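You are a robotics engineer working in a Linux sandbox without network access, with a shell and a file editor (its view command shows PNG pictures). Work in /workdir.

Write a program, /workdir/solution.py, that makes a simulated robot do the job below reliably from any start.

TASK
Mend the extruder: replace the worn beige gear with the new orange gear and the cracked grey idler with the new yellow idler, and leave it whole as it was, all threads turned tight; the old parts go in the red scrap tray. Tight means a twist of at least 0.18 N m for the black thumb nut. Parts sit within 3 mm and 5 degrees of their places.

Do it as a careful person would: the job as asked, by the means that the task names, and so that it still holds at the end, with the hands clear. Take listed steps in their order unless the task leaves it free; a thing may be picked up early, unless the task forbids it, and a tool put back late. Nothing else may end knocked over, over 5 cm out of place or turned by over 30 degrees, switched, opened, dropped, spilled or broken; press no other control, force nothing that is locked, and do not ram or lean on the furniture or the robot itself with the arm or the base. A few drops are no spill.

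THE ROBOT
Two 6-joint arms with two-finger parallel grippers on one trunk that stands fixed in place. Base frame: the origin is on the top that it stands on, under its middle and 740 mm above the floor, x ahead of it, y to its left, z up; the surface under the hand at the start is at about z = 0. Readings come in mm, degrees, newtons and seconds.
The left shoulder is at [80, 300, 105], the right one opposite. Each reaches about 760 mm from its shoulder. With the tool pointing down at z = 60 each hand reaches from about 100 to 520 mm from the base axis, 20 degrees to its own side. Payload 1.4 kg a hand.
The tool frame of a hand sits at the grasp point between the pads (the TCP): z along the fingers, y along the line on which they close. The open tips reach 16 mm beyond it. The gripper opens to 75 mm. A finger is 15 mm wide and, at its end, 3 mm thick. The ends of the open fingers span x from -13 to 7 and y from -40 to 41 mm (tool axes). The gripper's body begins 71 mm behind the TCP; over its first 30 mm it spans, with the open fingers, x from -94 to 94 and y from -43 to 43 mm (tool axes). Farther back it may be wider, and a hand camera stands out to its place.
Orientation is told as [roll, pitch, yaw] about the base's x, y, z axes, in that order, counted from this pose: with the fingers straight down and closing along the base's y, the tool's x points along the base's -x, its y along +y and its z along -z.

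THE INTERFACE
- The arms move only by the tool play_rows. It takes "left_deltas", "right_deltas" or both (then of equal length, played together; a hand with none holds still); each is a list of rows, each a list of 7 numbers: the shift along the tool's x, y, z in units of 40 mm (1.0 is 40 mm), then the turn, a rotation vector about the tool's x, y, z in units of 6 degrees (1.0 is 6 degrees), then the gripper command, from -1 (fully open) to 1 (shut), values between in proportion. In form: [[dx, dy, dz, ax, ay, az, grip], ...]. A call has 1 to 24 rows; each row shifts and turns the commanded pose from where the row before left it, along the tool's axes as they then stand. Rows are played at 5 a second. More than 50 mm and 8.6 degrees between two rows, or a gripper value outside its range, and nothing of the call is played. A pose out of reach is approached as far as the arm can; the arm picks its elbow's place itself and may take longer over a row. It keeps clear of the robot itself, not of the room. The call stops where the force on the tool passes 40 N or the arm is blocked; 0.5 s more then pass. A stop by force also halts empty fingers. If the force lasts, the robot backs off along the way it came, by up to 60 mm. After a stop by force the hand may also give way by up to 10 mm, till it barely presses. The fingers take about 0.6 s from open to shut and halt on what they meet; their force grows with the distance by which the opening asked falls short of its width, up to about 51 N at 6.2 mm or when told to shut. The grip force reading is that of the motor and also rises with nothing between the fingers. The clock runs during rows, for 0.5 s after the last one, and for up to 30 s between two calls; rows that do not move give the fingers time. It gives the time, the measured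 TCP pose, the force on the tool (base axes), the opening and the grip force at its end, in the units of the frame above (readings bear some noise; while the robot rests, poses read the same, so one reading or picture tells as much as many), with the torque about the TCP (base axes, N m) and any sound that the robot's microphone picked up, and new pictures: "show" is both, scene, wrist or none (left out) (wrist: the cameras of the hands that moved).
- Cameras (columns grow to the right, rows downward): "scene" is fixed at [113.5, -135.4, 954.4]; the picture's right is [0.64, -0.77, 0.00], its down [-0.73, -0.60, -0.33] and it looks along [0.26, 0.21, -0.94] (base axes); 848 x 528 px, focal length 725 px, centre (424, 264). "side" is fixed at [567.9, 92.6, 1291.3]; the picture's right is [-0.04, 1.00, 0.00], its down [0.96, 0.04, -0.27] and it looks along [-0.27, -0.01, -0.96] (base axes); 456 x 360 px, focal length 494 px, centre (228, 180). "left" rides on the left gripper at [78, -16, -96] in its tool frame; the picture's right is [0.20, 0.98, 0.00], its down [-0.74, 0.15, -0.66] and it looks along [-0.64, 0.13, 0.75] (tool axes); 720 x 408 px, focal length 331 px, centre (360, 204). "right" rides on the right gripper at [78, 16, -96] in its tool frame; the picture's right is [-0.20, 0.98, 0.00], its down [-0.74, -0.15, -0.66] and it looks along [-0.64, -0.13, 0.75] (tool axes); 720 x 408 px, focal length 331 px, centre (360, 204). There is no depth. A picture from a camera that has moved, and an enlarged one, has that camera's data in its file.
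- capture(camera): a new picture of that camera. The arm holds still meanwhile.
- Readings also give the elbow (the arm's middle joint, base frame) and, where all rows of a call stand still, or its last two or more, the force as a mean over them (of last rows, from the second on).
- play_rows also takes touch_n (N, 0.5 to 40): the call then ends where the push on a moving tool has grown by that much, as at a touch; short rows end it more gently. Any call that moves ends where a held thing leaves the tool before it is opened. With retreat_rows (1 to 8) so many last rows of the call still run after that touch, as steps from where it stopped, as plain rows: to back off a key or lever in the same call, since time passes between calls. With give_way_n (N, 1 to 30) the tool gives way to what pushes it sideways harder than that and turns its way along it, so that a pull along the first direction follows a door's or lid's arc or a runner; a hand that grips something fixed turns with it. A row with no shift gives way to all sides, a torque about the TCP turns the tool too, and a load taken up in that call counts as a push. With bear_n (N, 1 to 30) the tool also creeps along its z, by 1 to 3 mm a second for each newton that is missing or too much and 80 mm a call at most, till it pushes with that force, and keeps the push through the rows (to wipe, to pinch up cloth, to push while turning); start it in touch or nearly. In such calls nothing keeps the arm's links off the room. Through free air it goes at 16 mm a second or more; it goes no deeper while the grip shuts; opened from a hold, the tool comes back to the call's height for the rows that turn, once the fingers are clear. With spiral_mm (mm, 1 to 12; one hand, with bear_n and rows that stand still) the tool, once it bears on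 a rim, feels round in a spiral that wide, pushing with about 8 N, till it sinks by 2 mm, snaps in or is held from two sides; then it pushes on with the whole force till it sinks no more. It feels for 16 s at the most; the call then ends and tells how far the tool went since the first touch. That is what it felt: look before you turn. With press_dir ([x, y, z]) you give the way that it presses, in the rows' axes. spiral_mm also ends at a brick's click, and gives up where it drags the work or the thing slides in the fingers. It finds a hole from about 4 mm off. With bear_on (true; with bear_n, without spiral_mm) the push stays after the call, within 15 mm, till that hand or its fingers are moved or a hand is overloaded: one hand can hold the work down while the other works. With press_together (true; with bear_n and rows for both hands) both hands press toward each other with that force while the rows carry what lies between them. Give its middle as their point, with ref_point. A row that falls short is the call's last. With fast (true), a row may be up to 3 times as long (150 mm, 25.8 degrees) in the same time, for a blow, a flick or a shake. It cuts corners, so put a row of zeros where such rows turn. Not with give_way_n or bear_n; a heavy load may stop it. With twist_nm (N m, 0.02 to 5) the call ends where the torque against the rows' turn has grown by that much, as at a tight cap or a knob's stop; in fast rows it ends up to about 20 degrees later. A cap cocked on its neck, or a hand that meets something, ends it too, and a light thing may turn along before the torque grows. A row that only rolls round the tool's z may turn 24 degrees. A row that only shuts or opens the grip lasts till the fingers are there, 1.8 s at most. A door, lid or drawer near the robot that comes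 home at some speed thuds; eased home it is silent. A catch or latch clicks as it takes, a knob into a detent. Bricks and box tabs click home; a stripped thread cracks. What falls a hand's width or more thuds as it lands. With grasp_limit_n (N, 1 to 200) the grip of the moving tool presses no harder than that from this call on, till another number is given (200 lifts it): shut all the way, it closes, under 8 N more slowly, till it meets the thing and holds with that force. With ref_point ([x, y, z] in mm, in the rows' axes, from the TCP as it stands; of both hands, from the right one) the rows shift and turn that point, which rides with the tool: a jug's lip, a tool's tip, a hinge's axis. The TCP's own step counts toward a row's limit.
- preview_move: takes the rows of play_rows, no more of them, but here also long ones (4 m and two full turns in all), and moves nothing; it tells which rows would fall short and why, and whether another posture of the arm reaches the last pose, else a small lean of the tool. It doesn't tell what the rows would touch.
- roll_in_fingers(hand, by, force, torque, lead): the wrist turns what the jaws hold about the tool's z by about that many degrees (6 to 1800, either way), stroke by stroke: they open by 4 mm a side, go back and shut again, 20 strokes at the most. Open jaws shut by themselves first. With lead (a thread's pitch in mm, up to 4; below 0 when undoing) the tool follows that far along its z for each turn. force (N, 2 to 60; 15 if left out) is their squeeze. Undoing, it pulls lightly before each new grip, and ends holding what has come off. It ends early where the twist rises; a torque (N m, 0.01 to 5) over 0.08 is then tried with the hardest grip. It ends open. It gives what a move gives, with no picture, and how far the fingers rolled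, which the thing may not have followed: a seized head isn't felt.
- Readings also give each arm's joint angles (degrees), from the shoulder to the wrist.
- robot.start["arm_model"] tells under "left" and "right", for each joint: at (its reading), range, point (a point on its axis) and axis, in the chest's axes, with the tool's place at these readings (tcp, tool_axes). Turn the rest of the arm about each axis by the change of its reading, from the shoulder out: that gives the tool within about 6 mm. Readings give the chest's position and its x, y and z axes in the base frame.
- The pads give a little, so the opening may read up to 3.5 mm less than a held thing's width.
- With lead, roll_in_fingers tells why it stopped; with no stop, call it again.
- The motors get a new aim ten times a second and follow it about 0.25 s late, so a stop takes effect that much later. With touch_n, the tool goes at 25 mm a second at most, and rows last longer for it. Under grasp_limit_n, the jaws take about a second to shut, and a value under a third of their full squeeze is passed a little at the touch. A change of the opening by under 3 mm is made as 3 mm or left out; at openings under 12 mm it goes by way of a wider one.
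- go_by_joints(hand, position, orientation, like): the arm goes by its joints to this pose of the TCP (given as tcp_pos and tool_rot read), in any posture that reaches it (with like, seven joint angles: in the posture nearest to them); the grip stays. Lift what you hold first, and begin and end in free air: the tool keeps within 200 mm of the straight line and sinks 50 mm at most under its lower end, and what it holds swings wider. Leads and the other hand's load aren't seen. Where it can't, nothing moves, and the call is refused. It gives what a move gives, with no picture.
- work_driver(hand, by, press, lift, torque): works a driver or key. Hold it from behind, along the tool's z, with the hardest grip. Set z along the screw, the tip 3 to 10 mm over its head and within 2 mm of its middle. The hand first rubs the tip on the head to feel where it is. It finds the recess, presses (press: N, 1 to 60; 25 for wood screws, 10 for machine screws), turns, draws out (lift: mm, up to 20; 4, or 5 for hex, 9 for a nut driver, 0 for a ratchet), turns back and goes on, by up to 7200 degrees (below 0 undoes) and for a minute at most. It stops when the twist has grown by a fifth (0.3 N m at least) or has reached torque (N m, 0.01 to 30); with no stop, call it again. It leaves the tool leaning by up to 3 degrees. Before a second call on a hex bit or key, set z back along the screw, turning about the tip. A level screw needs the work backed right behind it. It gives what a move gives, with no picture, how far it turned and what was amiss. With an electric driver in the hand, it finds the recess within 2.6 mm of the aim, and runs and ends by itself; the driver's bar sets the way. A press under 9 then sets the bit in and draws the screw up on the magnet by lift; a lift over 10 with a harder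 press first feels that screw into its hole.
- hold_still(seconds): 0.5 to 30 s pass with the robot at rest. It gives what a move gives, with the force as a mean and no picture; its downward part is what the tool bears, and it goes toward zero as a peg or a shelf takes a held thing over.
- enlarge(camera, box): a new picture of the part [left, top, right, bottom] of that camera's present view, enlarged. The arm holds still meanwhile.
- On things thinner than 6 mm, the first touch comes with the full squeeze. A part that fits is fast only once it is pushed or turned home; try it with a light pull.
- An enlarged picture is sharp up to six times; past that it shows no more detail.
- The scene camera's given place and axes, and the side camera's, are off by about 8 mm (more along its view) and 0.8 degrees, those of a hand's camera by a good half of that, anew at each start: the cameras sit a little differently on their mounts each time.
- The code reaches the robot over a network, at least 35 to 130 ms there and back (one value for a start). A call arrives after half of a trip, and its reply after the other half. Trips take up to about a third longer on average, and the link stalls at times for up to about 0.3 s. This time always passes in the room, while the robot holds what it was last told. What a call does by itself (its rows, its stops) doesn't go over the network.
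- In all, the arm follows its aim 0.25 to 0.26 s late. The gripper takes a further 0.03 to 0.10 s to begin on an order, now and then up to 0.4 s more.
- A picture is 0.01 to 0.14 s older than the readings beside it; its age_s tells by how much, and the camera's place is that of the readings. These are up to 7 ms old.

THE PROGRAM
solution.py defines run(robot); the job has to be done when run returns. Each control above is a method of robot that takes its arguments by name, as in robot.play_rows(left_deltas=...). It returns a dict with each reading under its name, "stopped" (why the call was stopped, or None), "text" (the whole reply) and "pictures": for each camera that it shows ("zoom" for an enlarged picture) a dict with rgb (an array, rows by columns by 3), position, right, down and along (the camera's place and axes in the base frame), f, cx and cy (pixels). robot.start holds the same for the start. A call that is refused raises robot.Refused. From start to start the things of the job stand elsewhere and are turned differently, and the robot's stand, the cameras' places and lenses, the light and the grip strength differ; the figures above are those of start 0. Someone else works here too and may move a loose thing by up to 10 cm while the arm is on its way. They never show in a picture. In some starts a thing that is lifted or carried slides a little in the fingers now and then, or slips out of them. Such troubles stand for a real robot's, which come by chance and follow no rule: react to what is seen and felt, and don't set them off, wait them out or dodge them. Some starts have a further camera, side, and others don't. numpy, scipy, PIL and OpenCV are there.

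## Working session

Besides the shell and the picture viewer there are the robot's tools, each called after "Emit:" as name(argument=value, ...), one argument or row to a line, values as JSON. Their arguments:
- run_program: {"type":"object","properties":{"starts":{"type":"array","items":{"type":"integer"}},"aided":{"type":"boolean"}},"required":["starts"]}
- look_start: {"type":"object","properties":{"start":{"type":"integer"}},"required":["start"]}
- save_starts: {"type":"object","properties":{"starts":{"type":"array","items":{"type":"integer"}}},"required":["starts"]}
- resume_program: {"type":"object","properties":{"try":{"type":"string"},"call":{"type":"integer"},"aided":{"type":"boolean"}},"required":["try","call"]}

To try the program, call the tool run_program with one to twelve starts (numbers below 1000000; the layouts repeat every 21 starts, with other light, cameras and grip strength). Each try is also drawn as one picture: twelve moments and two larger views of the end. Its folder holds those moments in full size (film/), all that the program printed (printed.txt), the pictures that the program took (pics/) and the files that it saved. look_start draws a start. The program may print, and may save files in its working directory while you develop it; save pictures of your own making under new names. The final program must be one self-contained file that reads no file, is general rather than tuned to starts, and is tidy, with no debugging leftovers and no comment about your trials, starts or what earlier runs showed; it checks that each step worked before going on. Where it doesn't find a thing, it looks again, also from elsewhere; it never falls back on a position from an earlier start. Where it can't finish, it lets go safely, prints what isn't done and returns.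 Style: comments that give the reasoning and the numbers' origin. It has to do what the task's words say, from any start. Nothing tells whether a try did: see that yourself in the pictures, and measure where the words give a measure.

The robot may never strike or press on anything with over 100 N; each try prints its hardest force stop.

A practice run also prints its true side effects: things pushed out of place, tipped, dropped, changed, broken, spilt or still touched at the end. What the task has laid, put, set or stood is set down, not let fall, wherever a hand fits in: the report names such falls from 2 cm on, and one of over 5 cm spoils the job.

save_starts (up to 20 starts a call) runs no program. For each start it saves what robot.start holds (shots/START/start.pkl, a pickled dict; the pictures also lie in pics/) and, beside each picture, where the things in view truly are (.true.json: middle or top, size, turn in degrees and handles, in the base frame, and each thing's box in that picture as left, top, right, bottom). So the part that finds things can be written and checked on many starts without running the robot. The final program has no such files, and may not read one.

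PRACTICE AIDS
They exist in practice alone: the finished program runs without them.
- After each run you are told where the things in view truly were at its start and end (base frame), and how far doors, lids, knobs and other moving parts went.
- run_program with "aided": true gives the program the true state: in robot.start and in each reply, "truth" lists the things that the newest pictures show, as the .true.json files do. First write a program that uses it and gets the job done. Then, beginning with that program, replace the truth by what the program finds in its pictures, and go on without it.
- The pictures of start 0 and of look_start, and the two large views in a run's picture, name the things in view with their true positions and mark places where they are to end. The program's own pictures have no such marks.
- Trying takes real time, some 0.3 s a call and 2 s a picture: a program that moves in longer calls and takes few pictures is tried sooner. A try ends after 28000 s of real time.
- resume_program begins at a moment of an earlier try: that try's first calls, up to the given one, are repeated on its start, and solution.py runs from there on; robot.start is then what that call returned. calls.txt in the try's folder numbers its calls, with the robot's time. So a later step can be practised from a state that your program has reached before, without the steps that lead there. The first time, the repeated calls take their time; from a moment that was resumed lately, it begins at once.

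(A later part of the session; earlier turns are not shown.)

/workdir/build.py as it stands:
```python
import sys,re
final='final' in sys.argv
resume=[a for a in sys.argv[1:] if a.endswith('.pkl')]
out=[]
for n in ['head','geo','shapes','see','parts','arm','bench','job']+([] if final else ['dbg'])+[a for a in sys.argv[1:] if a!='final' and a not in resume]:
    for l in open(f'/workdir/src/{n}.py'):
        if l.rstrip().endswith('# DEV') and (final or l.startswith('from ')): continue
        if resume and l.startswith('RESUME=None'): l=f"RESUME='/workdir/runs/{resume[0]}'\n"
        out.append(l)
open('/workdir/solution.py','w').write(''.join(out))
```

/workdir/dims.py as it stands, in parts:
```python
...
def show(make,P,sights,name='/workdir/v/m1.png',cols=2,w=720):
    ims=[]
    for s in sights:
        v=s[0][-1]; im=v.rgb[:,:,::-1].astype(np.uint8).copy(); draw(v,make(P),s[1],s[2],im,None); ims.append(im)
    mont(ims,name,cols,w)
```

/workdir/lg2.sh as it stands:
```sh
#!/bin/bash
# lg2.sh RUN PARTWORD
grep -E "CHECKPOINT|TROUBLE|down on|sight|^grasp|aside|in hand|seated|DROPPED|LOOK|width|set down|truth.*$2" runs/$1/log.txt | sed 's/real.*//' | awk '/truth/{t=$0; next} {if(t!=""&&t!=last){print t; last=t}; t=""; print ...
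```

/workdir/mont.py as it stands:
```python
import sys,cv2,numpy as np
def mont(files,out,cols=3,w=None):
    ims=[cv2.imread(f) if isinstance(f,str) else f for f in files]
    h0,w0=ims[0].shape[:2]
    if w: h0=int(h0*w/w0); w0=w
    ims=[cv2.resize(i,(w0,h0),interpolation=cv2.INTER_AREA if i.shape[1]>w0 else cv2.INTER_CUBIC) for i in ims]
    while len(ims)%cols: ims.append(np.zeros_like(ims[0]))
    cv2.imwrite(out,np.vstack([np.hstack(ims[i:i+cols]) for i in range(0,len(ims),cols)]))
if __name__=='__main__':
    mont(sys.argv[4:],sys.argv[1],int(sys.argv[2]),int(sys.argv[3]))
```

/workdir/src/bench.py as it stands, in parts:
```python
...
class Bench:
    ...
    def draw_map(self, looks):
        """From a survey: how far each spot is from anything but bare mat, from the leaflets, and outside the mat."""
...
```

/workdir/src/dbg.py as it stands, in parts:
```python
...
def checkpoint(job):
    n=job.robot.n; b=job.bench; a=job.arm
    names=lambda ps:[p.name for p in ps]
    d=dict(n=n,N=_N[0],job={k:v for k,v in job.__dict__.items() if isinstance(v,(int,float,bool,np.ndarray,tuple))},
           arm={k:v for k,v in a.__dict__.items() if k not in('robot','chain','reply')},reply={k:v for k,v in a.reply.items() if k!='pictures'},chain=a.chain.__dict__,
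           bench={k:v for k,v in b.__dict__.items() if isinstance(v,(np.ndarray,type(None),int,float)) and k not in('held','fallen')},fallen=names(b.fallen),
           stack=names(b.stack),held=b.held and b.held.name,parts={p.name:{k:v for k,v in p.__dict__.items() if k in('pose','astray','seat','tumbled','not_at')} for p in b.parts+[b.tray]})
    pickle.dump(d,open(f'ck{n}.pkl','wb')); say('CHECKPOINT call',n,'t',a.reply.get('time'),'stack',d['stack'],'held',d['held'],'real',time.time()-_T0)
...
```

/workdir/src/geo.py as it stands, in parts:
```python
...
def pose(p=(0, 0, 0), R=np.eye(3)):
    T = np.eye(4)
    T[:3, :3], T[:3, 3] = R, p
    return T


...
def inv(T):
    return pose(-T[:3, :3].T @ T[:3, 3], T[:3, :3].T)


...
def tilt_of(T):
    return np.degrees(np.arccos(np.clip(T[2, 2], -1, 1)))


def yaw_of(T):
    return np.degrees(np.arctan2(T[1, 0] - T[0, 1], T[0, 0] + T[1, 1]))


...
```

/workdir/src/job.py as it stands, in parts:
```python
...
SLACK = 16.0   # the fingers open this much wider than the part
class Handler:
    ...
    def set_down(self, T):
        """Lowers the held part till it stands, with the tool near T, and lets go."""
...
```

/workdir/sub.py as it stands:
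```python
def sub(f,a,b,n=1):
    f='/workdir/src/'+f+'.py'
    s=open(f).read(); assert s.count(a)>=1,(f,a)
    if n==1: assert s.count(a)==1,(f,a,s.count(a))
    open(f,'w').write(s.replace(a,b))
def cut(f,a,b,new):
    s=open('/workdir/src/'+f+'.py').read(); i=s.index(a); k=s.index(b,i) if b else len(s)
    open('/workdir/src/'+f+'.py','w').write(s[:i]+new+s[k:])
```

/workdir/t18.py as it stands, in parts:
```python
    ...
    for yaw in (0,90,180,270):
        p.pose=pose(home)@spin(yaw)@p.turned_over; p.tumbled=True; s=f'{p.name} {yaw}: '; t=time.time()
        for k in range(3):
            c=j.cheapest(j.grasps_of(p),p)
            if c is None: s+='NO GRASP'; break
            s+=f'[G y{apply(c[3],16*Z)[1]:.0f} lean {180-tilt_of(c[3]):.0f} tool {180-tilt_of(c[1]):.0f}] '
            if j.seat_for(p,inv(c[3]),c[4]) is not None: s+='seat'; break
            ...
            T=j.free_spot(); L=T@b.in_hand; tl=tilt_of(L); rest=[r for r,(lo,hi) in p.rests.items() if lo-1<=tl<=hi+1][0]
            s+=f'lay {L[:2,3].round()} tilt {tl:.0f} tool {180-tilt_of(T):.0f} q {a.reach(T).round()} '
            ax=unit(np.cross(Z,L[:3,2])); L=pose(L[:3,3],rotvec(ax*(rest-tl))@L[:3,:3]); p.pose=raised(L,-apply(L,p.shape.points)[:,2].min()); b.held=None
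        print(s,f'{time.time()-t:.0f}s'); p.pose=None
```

```bash
cd /workdir && python3 - <<'E'
from sub import sub
sub('bench','''        """What has fallen may be upside down, which only its holes or its neck show."""
        guesses = [guess, guess @ part.turned_over] if part.tumbled else [guess]
        return max((self.fit(look, part, T, spread) for T in guesses), key=lambda fit: fit.quality)
''','''        """What has fallen may be upside down. Only its holes or its neck show that, a tenth of its edges."""
        fit = self.fit(look, part, guess, spread)
        if not part.tumbled:
            return fit
        over = self.fit(look, part, fit.pose @ part.turned_over, spread)
        fit = max(fit, self.fit(look, part, over.pose @ part.turned_over, spread), key=lambda f: f.quality)
        return over if over.quality > fit.quality + 0.05 else fit
''')
E
python3 build.py 034_start8/ck626.pkl exp
```

```text
(no output)
```

Emit:
resume_program(
  try="034_start8",
  call=626,
  aided=true,
)

```text
start 8: the program ran to its end; ended at 1366 s after 341 calls; force stops 2, the hardest at 43 N; side effects: ext cover is still touched; picture: runs/039_start8/film.png
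truly, at the start (base frame, mm): orange gear middle [252.0, 313.0, 17.0], turned 34.0 degrees; yellow idler middle [177.0, 200.0, 16.0], turned -65.0 degrees; extruder cover middle [230.0, 70.0, 84.0], turned -90.0 degrees; black thumb nut middle [230.0, 80.0, 94.0], turned -90.0 degrees; worn beige gear middle [230.0, 80.0, 67.0], turned -90.0 degrees; cracked grey idler middle [230.0, 105.0, 73.0], turned -90.0 degrees; red scrap tray top [245.0, -78.0, 4.0], turned -90.0 degrees; fan bridge middle [375.0, -380.0, 23.0], turned -90.0 degrees; bridge rest middle [375.0, -380.0, 6.0], turned -90.0 degrees; controller leaflet middle [529.0, -380.0, 133.0], turned -90.0 degrees; stepper driver middle [290.0, -228.0, 18.0], turned -90.0 degrees; stepper driver middle [290.0, -176.0, 18.0], turned -90.0 degrees; extruder leaflet middle [529.0, 145.0, 133.0], turned -86.0 degrees; stepper driver middle [240.0, -228.0, 18.0], turned -90.0 degrees; spares board middle [225.0, 236.0, 11.0], turned -78.0 degrees; driver holder middle [240.0, -202.0, 6.0], turned -90.0 degrees
truly, at the end (base frame, mm): orange gear middle [230.0, 80.0, 67.0], turned -21.0 degrees; yellow idler middle [230.0, 105.0, 73.0], turned -90.0 degrees; extruder cover middle [112.0, 90.0, 139.0], turned -71.0 degrees; black thumb nut middle [325.0, 160.0, 7.0], turned 86.0 degrees; worn beige gear middle [204.0, -86.0, 16.0], turned -162.0 degrees; cracked grey idler middle [277.0, -71.0, 10.0], turned -105.0 degrees; red scrap tray top [245.0, -79.0, 4.0], turned -90.0 degrees; fan bridge middle [375.0, -380.0, 23.0], turned -90.0 degrees; bridge rest middle [375.0, -380.0, 6.0], turned -90.0 degrees; controller leaflet middle [529.0, -380.0, 133.0], turned -90.0 degrees; motor pinion middle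 [230.0, 45.0, 60.0], turned to 10.0 degrees (shut 0.0, open 360.0); stepper driver middle [290.0, -228.0, 18.0], turned -90.0 degrees; stepper driver middle [290.0, -176.0, 18.0], turned -90.0 degrees; stepper driver middle [240.0, -228.0, 18.0], turned -90.0 degrees; driver holder middle [240.0, -202.0, 6.0], turned -90.0 degrees; stepper driver middle [240.0, -176.0, 18.0], turned -90.0 degrees
truly, parts that move: motor pinion turns from 0 (shut) to 360 (open) degrees: 0 at the start, 0 to 10 on the way, 10 at the end
Trouble: the cover can not be lined up with its seat
```

```bash
cd /workdir && ./lg2.sh 039_start8 cover | grep -v -E "LOOK|set down|width" | head -90
```

```text
  truth extruder cover [314.0, 59.0, 4.0] -93.00 180
  in hand cover 0.25 [-8.97 -0.08 17.11] [0.42 0.42 0.05]
TROUBLE the cover can not be lined up with its seat 
CHECKPOINT call 632 t 928.70 stack ['new gear', 'new idler'] held cover 
  seated cover False
down on cover 0.24 [311.01  64.81  -3.52] [-1.35  4.78]
down on cover 0.76 [312.5   69.9    0.18] [-2.69  1.52]
down on, closer 0.79 [312.05  69.65   0.82] 0.87
grasp cover 0.00 [ 0.   9.  17.5] lean 0.00 tool 0.00
grasp cover 157.49 [-0.   -9.98 -9.87] lean 172.50 tool 7.50
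  truth extruder cover [316.0, 59.0, 4.0] -92.00 180
  truth extruder cover [310.0, 62.0, 140.0] -93.00 178
  in hand cover 0.80 [11.46  0.    9.25] [-178.88    0.1    11.82]
CHECKPOINT call 683 t 995.80 stack ['new gear', 'new idler'] held cover 
aside cover 94.14 [106.65  94.42   8.81] 20.10 tilt 178.54 tool 7.59 4505
  truth extruder cover [115.0, 83.0, 138.0] -71.00 179
  truth extruder cover [113.0, 87.0, 5.0] -70.00 179
  truth extruder cover [113.0, 86.0, 4.0] -70.00 179
  truth extruder cover [113.0, 86.0, 4.0] -70.00 180
CHECKPOINT call 694 t 1014.10 stack ['new gear', 'new idler'] held None 
down on cover 0.57 [106.86  94.11  -3.67] [19.72  5.73]
down on, closer 0.89 [106.66  94.2   -3.17] 4.37
grasp cover 0.00 [ 0.   9.  17.5] lean 0.00 tool 0.00
grasp cover 157.49 [ 0.   -9.98 -9.87] lean 172.50 tool 7.50
  truth extruder cover [111.0, 86.0, 4.0] -71.00 180
  truth extruder cover [110.0, 92.0, 139.0] -71.00 178
  in hand cover 0.68 [12.85  0.24  8.2 ] [-179.3    -1.29   11.34]
CHECKPOINT call 731 t 1060.30 stack ['new gear', 'new idler'] held cover 
aside cover 94.09 [106.88  94.5    8.32] 20.10 tilt 179.43 tool 7.25 4380
  truth extruder cover [111.0, 87.0, 139.0] -71.00 179
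  truth extruder cover [115.0, 86.0, 4.0] -71.00 180
CHECKPOINT call 743 t 1076.80 stack ['new gear', 'new idler'] held None 
down on cover 0.57 [108.58  94.18  -3.65] [18.72  5.75]
down on, closer 0.86 [108.6   94.15  -3.4 ] 5.48
grasp cover 0.00 [ 0.   9.  17.5] lean 0.00 tool 0.00
grasp cover 157.49 [-0.   -9.98 -9.87] lean 172.50 tool 7.50
  truth extruder cover [114.0, 86.0, 4.0] -72.00 180
  truth extruder cover [112.0, 89.0, 141.0] -72.00 178
  in hand cover 0.69 [12.25  0.09  8.38] [-179.23   -0.59   11.16]
CHECKPOINT call 778 t 1120.40 stack ['new gear', 'new idler'] held cover 
aside cover 94.08 [106.75  94.46   8.44] 20.10 tilt 179.21 tool 7.14 4397
  truth extruder cover [113.0, 84.0, 139.0] -72.00 180
  truth extruder cover [116.0, 86.0, 4.0] -71.00 180
CHECKPOINT call 789 t 1136.70 stack ['new gear', 'new idler'] held None 
down on cover 0.56 [109.06  94.71  -1.27] [19.41  3.21]
down on, closer 0.88 [109.41  94.51  -2.19] 3.81
grasp cover 0.00 [ 0.   9.  17.5] lean 0.00 tool 0.00
grasp cover 157.49 [ 0.   -9.98 -9.87] lean 172.50 tool 7.50
  truth extruder cover [114.0, 90.0, 138.0] -71.00 178
  in hand cover 0.67 [10.18  0.07  8.64] [-179.33   -0.47   11.02]
CHECKPOINT call 825 t 1181.80 stack ['new gear', 'new idler'] held cover 
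aside cover 94.07 [106.71  94.44   8.35] 20.10 tilt 179.37 tool 7.04 4506
  truth extruder cover [114.0, 88.0, 138.0] -71.00 179
  truth extruder cover [113.0, 88.0, 4.0] -71.00 180
CHECKPOINT call 836 t 1198.20 stack ['new gear', 'new idler'] held None 
down on cover 0.56 [107.03  95.34  -3.27] [19.15  4.46]
down on, closer 0.87 [107.21  95.33  -2.99] 4.80
grasp cover 0.00 [ 0.   9.  17.5] lean 0.00 tool 0.00
grasp cover 157.49 [ 0.   -9.98 -9.87] lean 172.50 tool 7.50
  truth extruder cover [112.0, 88.0, 4.0] -71.00 180
  truth extruder cover [111.0, 91.0, 138.0] -71.00 179
  in hand cover 0.72 [10.46  0.07 11.22] [-179.55   -0.82    6.75]
CHECKPOINT call 872 t 1244.00 stack ['new gear', 'new idler'] held cover 
aside cover 93.73 [106.78  94.47   8.34] 20.10 tilt 179.40 tool 4.32 4454
  truth extruder cover [113.0, 87.0, 135.0] -71.00 179
  truth extruder cover [114.0, 87.0, 4.0] -71.00 180
CHECKPOINT call 884 t 1260.60 stack ['new gear', 'new idler'] held None 
down on cover 0.57 [107.23  95.57  -3.01] [18.98  4.1 ]
down on, closer 0.87 [108.45  95.37  -2.81] 4.94
grasp cover 0.00 [ 0.   9.  17.5] lean 0.00 tool 0.00
grasp cover 157.49 [ 0.   -9.98 -9.87] lean 172.50 tool 7.50
  truth extruder cover [112.0, 87.0, 4.0] -72.00 180
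  truth extruder cover [112.0, 90.0, 139.0] -71.00 178
  in hand cover 0.70 [10.98  0.12  8.46] [-179.35   -0.76   10.94]
CHECKPOINT call 920 t 1306.50 stack ['new gear', 'new idler'] held cover 
aside cover 94.06 [106.77  94.46   8.32] 20.10 tilt 179.43 tool 6.99 4395
  truth extruder cover [113.0, 85.0, 139.0] -71.00 179
  truth extruder cover [114.0, 87.0, 4.0] -71.00 180
CHECKPOINT call 932 t 1323.10 stack ['new gear', 'new idler'] held None 
down on cover 0.56 [107.58  94.99  -2.4 ] [19.11  5.57]
down on, closer 0.90 [107.57  94.82  -2.93] 4.10
grasp cover 0.00 [ 0.   9.  17.5] lean 0.00 tool 0.00
grasp cover 157.49 [-0.   -9.98 -9.87] lean 172.50 tool 7.50
  truth extruder cover [112.0, 90.0, 139.0] -71.00 178
  in hand cover 0.69 [10.22  0.06  8.87] [-179.25   -0.37   11.1 ]
CHECKPOINT call 967 t 1366.00 stack ['new gear', 'new idler'] held cover 
```

```bash
cd /workdir && grep -E "LOOK|fit .* cover|^grasp" runs/039_start8/log.txt | awk '/LOOK/{printf "\n%s z%s: ", $2, $NF; next} /grasp/{printf " G"; next} {printf "%s ", $5} END{print ""}' | head -30; python3 ov.py 039_start8 76 77 83 84 >/dev/null
```

```text
73 z124.85]: 0.23 0.20 0.22 0.25 0.22 
74 z130.73]: 0.19 0.20 0.22 
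75 z134.34]: 0.00 0.67 0.95 0.99 0.78 0.27 1.00 0.45 0.48 0.96 0.51 0.48 0.50 0.83 0.30 0.60 0.64 
76 z133.49]: 0.00 0.86 0.87 0.86 0.86 0.50 0.50 0.52 0.31 0.59 0.85 0.86 0.86 0.35 0.30 0.64 0.32 
77 z133.49]: 0.79 0.78 0.79  G
78 z45.54]: 0.66 0.75 0.66  G
79 z43.84]: 0.74 0.67 0.74 
80 z]: 0.80 0.63 0.80 
81 z155.44]: 
82 z133.41]: 0.92 0.43 0.58 0.94 0.96 0.53 0.33 0.97 0.46 0.95 0.69 0.96 0.65 0.48 0.65 0.29 0.67 
83 z133.41]: 0.88 0.89 0.89  G
84 z39.19]: 0.71 0.76 0.71  G
85 z44.02]: 0.78 0.66 0.78 
86 z155.84]: 0.68 0.56 0.68 
87 z155.56]: 
88 z]: 0.94 0.93 0.46 0.90 0.57 0.92 0.31 0.95 0.51 0.69 0.65 0.32 0.90 0.48 0.92 0.62 0.55 
89 z]: 0.85 0.90 0.86  G
90 z41.19]: 0.69 0.77 0.69  G
91 z44.02]: 0.77 0.69 0.77 
92 z157.54]: 0.69 0.56 0.68 
93 z155.45]: 
94 z133.42]: 0.94 0.45 0.96 0.96 0.53 0.96 0.48 0.96 0.36 0.66 0.67 0.64 0.53 0.96 0.95 0.40 0.58 
95 z133.42]: 0.88 0.90 0.87  G
96 z39.62]: 0.71 0.78 0.71  G
97 z46.42]: 0.77 0.69 0.76 
98 z154.47]: 0.67 0.52 0.67 
99 z154.12]: 
100 z]: 0.93 0.44 0.59 0.94 0.57 0.95 0.42 0.96 0.47 0.54 0.28 0.68 0.93 0.48 0.36 0.96 0.39 
101 z]: 0.87 0.88 0.87  G
```

View /workdir/v/m1.png

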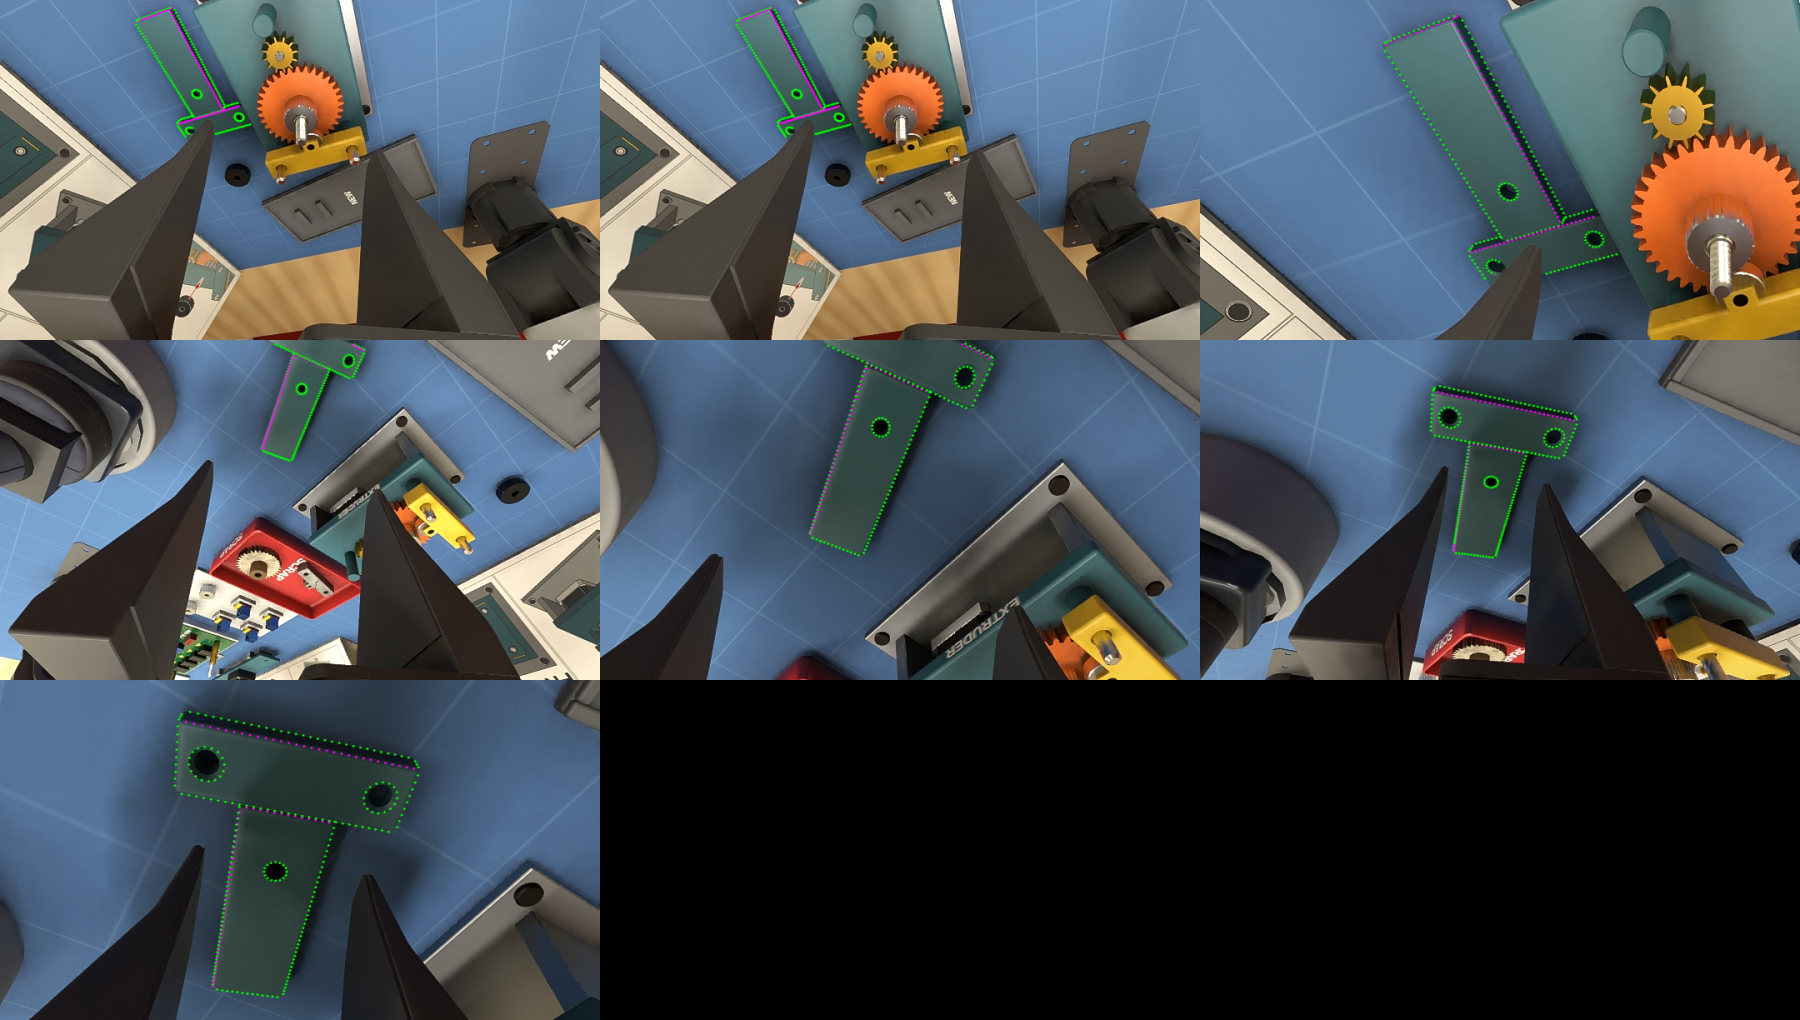

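```bash
cd /workdir && python3 - <<'E'
from sub import sub
sub('bench',"fit.quality + 0.05 else fit","fit.quality + 0.03 else fit")
sub('bench',"""        self.not_at = []       # where it was looked for in vain
""","""        self.not_at = []       # where it was looked for in vain
        self.overturned = []   # the poses in which it was laid down other than upright
""")
sub('job',"""            options += [(total, pose(spot) @ T, round(arm.opening + SLACK))
""","""            for at in part.overturned:   # another place or turn may give the hand the room to right it
                totals += 4 * (abs(yaw_of(turn @ lying @ inv(at))) < 50) + 4 * (np.linalg.norm(spots - at[:3, 3], axis=1) < 80)
            options += [(total, pose(spot) @ T, round(arm.opening + SLACK))
""")
sub('job',"""            bench.draw_map([look])   # something was put there meanwhile
        self.set_down(T)
""","""            bench.draw_map([look])   # something was put there meanwhile
        if tilt_of(T @ bench.in_hand) > 80:
            bench.held.overturned.append(T @ bench.in_hand)
        self.set_down(T)
""")
E
sed -i 's/for k in range(3):/for k in range(7):/; s/p.tumbled=True; s=/p.tumbled=True; p.overturned=[]; s=/; s/ax=unit(np.cross/p.overturned+=[L]*int(tl>80); ax=unit(np.cross/; s/ q {a.reach(T).round()} / /; s/\[G y{apply(c\[3\],16\*Z)\[1\]:.0f} lean {180-tilt_of(c\[3\]):.0f} tool {180-tilt_of(c\[1\]):.0f}\]/[{180-tilt_of(c[3]):.0f}]/' t18.py; python3 build.py; python3 t18.py
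```

```text
036_start22 ['new gear']
cover 0: [172] lay [134.   3.] tilt 180 tool 8 [172] lay [400. 353.] tilt 180 tool 8 [172] lay [116. 123.] tilt 180 tool 8 [172] lay [152. 196.] tilt 175 tool 3 [142] lay [140. -35.] tilt 70 tool 73 [0] lay [452. 334.] tilt 5 tool 5 [15] seat 12s
cover 90: [165] lay [435. 338.] tilt 180 tool 15 [142] lay [199. 145.] tilt 75 tool 68 [15] seat 3s
cover 180: [150] lay [199. 145.] tilt 75 tool 75 [15] seat 1s
cover 270: [158] lay [110.  95.] tilt 180 tool 22 [142] lay [455. 315.] tilt 175 tool 33 [150] lay [199. 145.] tilt 75 tool 75 [15] seat 3s
036_start24 ['new gear']
cover 0: [165] lay [100. 533.] tilt 180 tool 15 [150] lay [429. 330.] tilt 165 tool 15 [142] lay [425. 414.] tilt 75 tool 68 [0] seat 4s
cover 90: [142] lay [440. 296.] tilt 75 tool 68 [0] seat 3s
cover 180: [172] lay [101. 530.] tilt 180 tool 8 [150] lay [429. 330.] tilt 165 tool 15 [142] lay [425. 414.] tilt 75 tool 68 [0] seat 4s
cover 270: [142] lay [440. 296.] tilt 75 tool 68 [0] seat 3s
035_start33 ['new gear']
cover 0: [165] lay [380. 225.] tilt 180 tool 15 [142] lay [380. 206.] tilt 75 tool 68 [0] seat 3s
cover 90: [142] lay [380. 270.] tilt 175 tool 32 [142] lay [380. 191.] tilt 75 tool 68 [0] seat 2s
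cover 180: [142] lay [380. 206.] tilt 75 tool 68 [0] seat 2s
cover 270: [142] lay [380. 206.] tilt 75 tool 68 [0] seat 2s
```

```bash
cd /workdir && sed -i "s/'tumbled','not_at')/'tumbled','not_at','overturned')/" src/dbg.py && python3 build.py 039_start8/ck683.pkl exp
```

```text
(no output)
```

Emit:
resume_program(
  try="039_start8",
  call=683,
  aided=true,
)

```text
start 8: the program ran to its end; ended at 1365 s after 267 calls; force stops 0; side effects: none; picture: runs/040_start8/film.png
truly, at the start (base frame, mm): orange gear middle [252.0, 313.0, 17.0], turned 34.0 degrees; yellow idler middle [177.0, 200.0, 16.0], turned -65.0 degrees; extruder cover middle [230.0, 70.0, 84.0], turned -90.0 degrees; black thumb nut middle [230.0, 80.0, 94.0], turned -90.0 degrees; worn beige gear middle [230.0, 80.0, 67.0], turned -90.0 degrees; cracked grey idler middle [230.0, 105.0, 73.0], turned -90.0 degrees; red scrap tray top [245.0, -78.0, 4.0], turned -90.0 degrees; fan bridge middle [375.0, -380.0, 23.0], turned -90.0 degrees; bridge rest middle [375.0, -380.0, 6.0], turned -90.0 degrees; controller leaflet middle [529.0, -380.0, 133.0], turned -90.0 degrees; stepper driver middle [290.0, -228.0, 18.0], turned -90.0 degrees; stepper driver middle [290.0, -176.0, 18.0], turned -90.0 degrees; extruder leaflet middle [529.0, 145.0, 133.0], turned -86.0 degrees; stepper driver middle [240.0, -228.0, 18.0], turned -90.0 degrees; spares board middle [225.0, 236.0, 11.0], turned -78.0 degrees; driver holder middle [240.0, -202.0, 6.0], turned -90.0 degrees
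truly, at the end (base frame, mm): orange gear middle [230.0, 80.0, 67.0], turned -21.0 degrees; yellow idler middle [230.0, 105.0, 73.0], turned -90.0 degrees; extruder cover middle [230.0, 70.0, 84.0], turned -90.0 degrees; black thumb nut middle [323.0, 164.0, 7.0], turned 79.0 degrees; worn beige gear middle [204.0, -86.0, 16.0], turned -162.0 degrees; cracked grey idler middle [277.0, -71.0, 10.0], turned -105.0 degrees; red scrap tray top [245.0, -79.0, 4.0], turned -90.0 degrees; motor pinion middle [230.0, 45.0, 60.0], turned to 10.0 degrees (shut 0.0, open 360.0); fan bridge middle [375.0, -380.0, 23.0], turned -90.0 degrees; bridge rest middle [375.0, -380.0, 6.0], turned -90.0 degrees; controller leaflet middle [529.0, -380.0, 133.0], turned -90.0 degrees; stepper driver middle [290.0, -228.0, 18.0], turned -90.0 degrees; spares board middle [225.0, 236.0, 11.0], turned -78.0 degrees; stepper driver middle [290.0, -176.0, 18.0], turned -90.0 degrees; stepper driver middle [240.0, -228.0, 18.0], turned -90.0 degrees; red scrap tray middle [245.0, -79.0, 12.0], turned -90.0 degrees
truly, parts that move: motor pinion turns from 0 (shut) to 360 (open) degrees: 10 at the start, 10 to 10 on the way, 10 at the end
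Trouble: it slipped out of the fingers
```

```bash
cd /workdir && ./lg2.sh 040_start8 cover | grep -v -E "LOOK|set down|width|down on" | tail -52; grep -n -B6 "TROUBLE it slipped" runs/040_start8/log.txt | grep -v truth | cut -c1-260
```

```text
  truth extruder cover [113.0, 87.0, 4.0] -70.00 179
  truth extruder cover [113.0, 87.0, 4.0] -70.00 180
CHECKPOINT call 694 t 1014.20 stack ['new gear', 'new idler'] held None 
grasp cover 0.00 [ 0.   9.  17.5] lean 0.00 tool 0.00
grasp cover 157.49 [ 0.   -9.98 -9.87] lean 172.50 tool 7.50
  truth extruder cover [112.0, 86.0, 4.0] -70.00 180
  truth extruder cover [116.0, 84.0, 4.0] -67.00 180
TROUBLE it slipped out of the fingers 
CHECKPOINT call 726 t 1055.90 stack ['new gear', 'new idler'] held cover 
grasp cover 0.00 [ 0.   9.  17.5] lean 0.00 tool 0.00
grasp cover 157.49 [-0.   -9.98 -9.87] lean 172.50 tool 7.50
  truth extruder cover [115.0, 84.0, 4.0] -67.00 180
  truth extruder cover [114.0, 88.0, 143.0] -67.00 179
  in hand cover 0.70 [10.67  0.16  8.64] [-179.35   -0.9    10.8 ]
CHECKPOINT call 763 t 1102.10 stack ['new gear', 'new idler'] held cover 
aside cover 95.57 [379.77 150.39  13.32] 13.02 tilt 174.97 tool 1.91 4438
  truth extruder cover [378.0, 154.0, 142.0] 88.00 174
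  truth extruder cover [382.0, 160.0, 8.0] 89.00 175
  truth extruder cover [382.0, 159.0, 4.0] 89.00 180
CHECKPOINT call 775 t 1122.50 stack ['new gear', 'new idler'] held None 
grasp cover 0.00 [ 0.   9.  17.5] lean 0.00 tool 0.00
grasp cover 73.38 [  0.   -53.6  -10.16] lean 150.00 tool 30.00
  truth extruder cover [382.0, 159.0, 4.0] 90.00 180
  truth extruder cover [376.0, 159.0, 139.0] 90.00 178
  in hand cover 0.67 [-40.42   0.57  36.87] [  -0.99 -150.23   -0.44]
CHECKPOINT call 813 t 1173.40 stack ['new gear', 'new idler'] held cover 
aside cover 103.08 [365.31 270.     8.57] -179.90 tilt 179.00 tool 29.77 3470
  truth extruder cover [378.0, 280.0, 133.0] 91.00 177
  truth extruder cover [372.0, 279.0, 4.0] 91.00 180
CHECKPOINT call 837 t 1194.10 stack ['new gear', 'new idler'] held None 
grasp cover 0.00 [ 0.   9.  17.5] lean 0.00 tool 0.00
grasp cover 72.48 [  0.   -55.95  -9.97] lean 142.50 tool 37.50
  truth extruder cover [369.0, 272.0, 135.0] 90.00 178
  in hand cover 0.86 [36.49  0.42 44.99] [170.32  -0.09  54.  ]
CHECKPOINT call 880 t 1254.00 stack ['new gear', 'new idler'] held cover 
  truth extruder cover [368.0, 272.0, 135.0] 90.00 178
aside cover 45.14 [320.64  56.12  39.29] 162.07 tilt 74.98 tool 69.82 1744
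  truth extruder cover [334.0, 56.0, 178.0] 108.00 68
  truth extruder cover [327.0, 53.0, 51.0] 82.00 72
  truth extruder cover [326.0, 53.0, 49.0] 81.00 72
CHECKPOINT call 892 t 1277.80 stack ['new gear', 'new idler'] held None 
grasp cover 0.00 [ 0.   9.  17.5] lean 0.00 tool 0.00
  truth extruder cover [330.0, 97.0, 141.0] 78.00 2
  in hand cover 0.85 [-8.81 -0.04 17.18] [ 0.47 -0.19  0.46]
CHECKPOINT call 928 t 1328.90 stack ['new gear', 'new idler'] held cover 
  truth extruder cover [231.0, 69.0, 136.0] -89.00 1
  in hand cover 0.74 [-8.78 -0.13 16.97] [ 0.7  -0.2   0.48]
  truth extruder cover [230.0, 70.0, 110.0] -90.00 1
  in hand cover 0.73 [-8.76 -0.12 16.98] [ 0.64 -0.23  0.45]
  truth extruder cover [230.0, 70.0, 84.0] -90.00 1
  seated cover [-0.1   0.11  0.33 -0.19 -0.2   0.04]
CHECKPOINT call 950 t 1364.30 stack ['new gear', 'new idler', 'cover'] held None 
112-  play 2 [-0.26 -1.08 -0.44  0.54 -0.63 -0.41] [0.2, 0.6, 2.4] 0.00 26.80 None stops so far: 2, the hardest at 43 N
113-  width 26.80
115-  play 8 [-0.24  0.93  0.97 -0.67 -0.62 -0.47] [1.3, -0.1, -4.0] -0.04 26.80 None stops so far: 2, the hardest at 43 N
117-  play 10 [ -0.34   0.33  16.99 -16.19  -0.72  -0.57] [-1.1, 0.3, 0.5] 0.02 0.00 stopped in row 4 (left hand): the held thing left the tool; the commanded pose is now the measured one stops so far: 2, the hardest at 43 N | stopped in row 4 (left hand): the
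118:TROUBLE it slipped out of the fingers 
```

```bash
cd /workdir && mkdir -p old/v6 && cp src/*.py old/v6/ && python3 build.py && grep -n "^RESUME\|^RANDOM" solution.py
```

```text
1844:RESUME=None
1846:RANDOM=0
```

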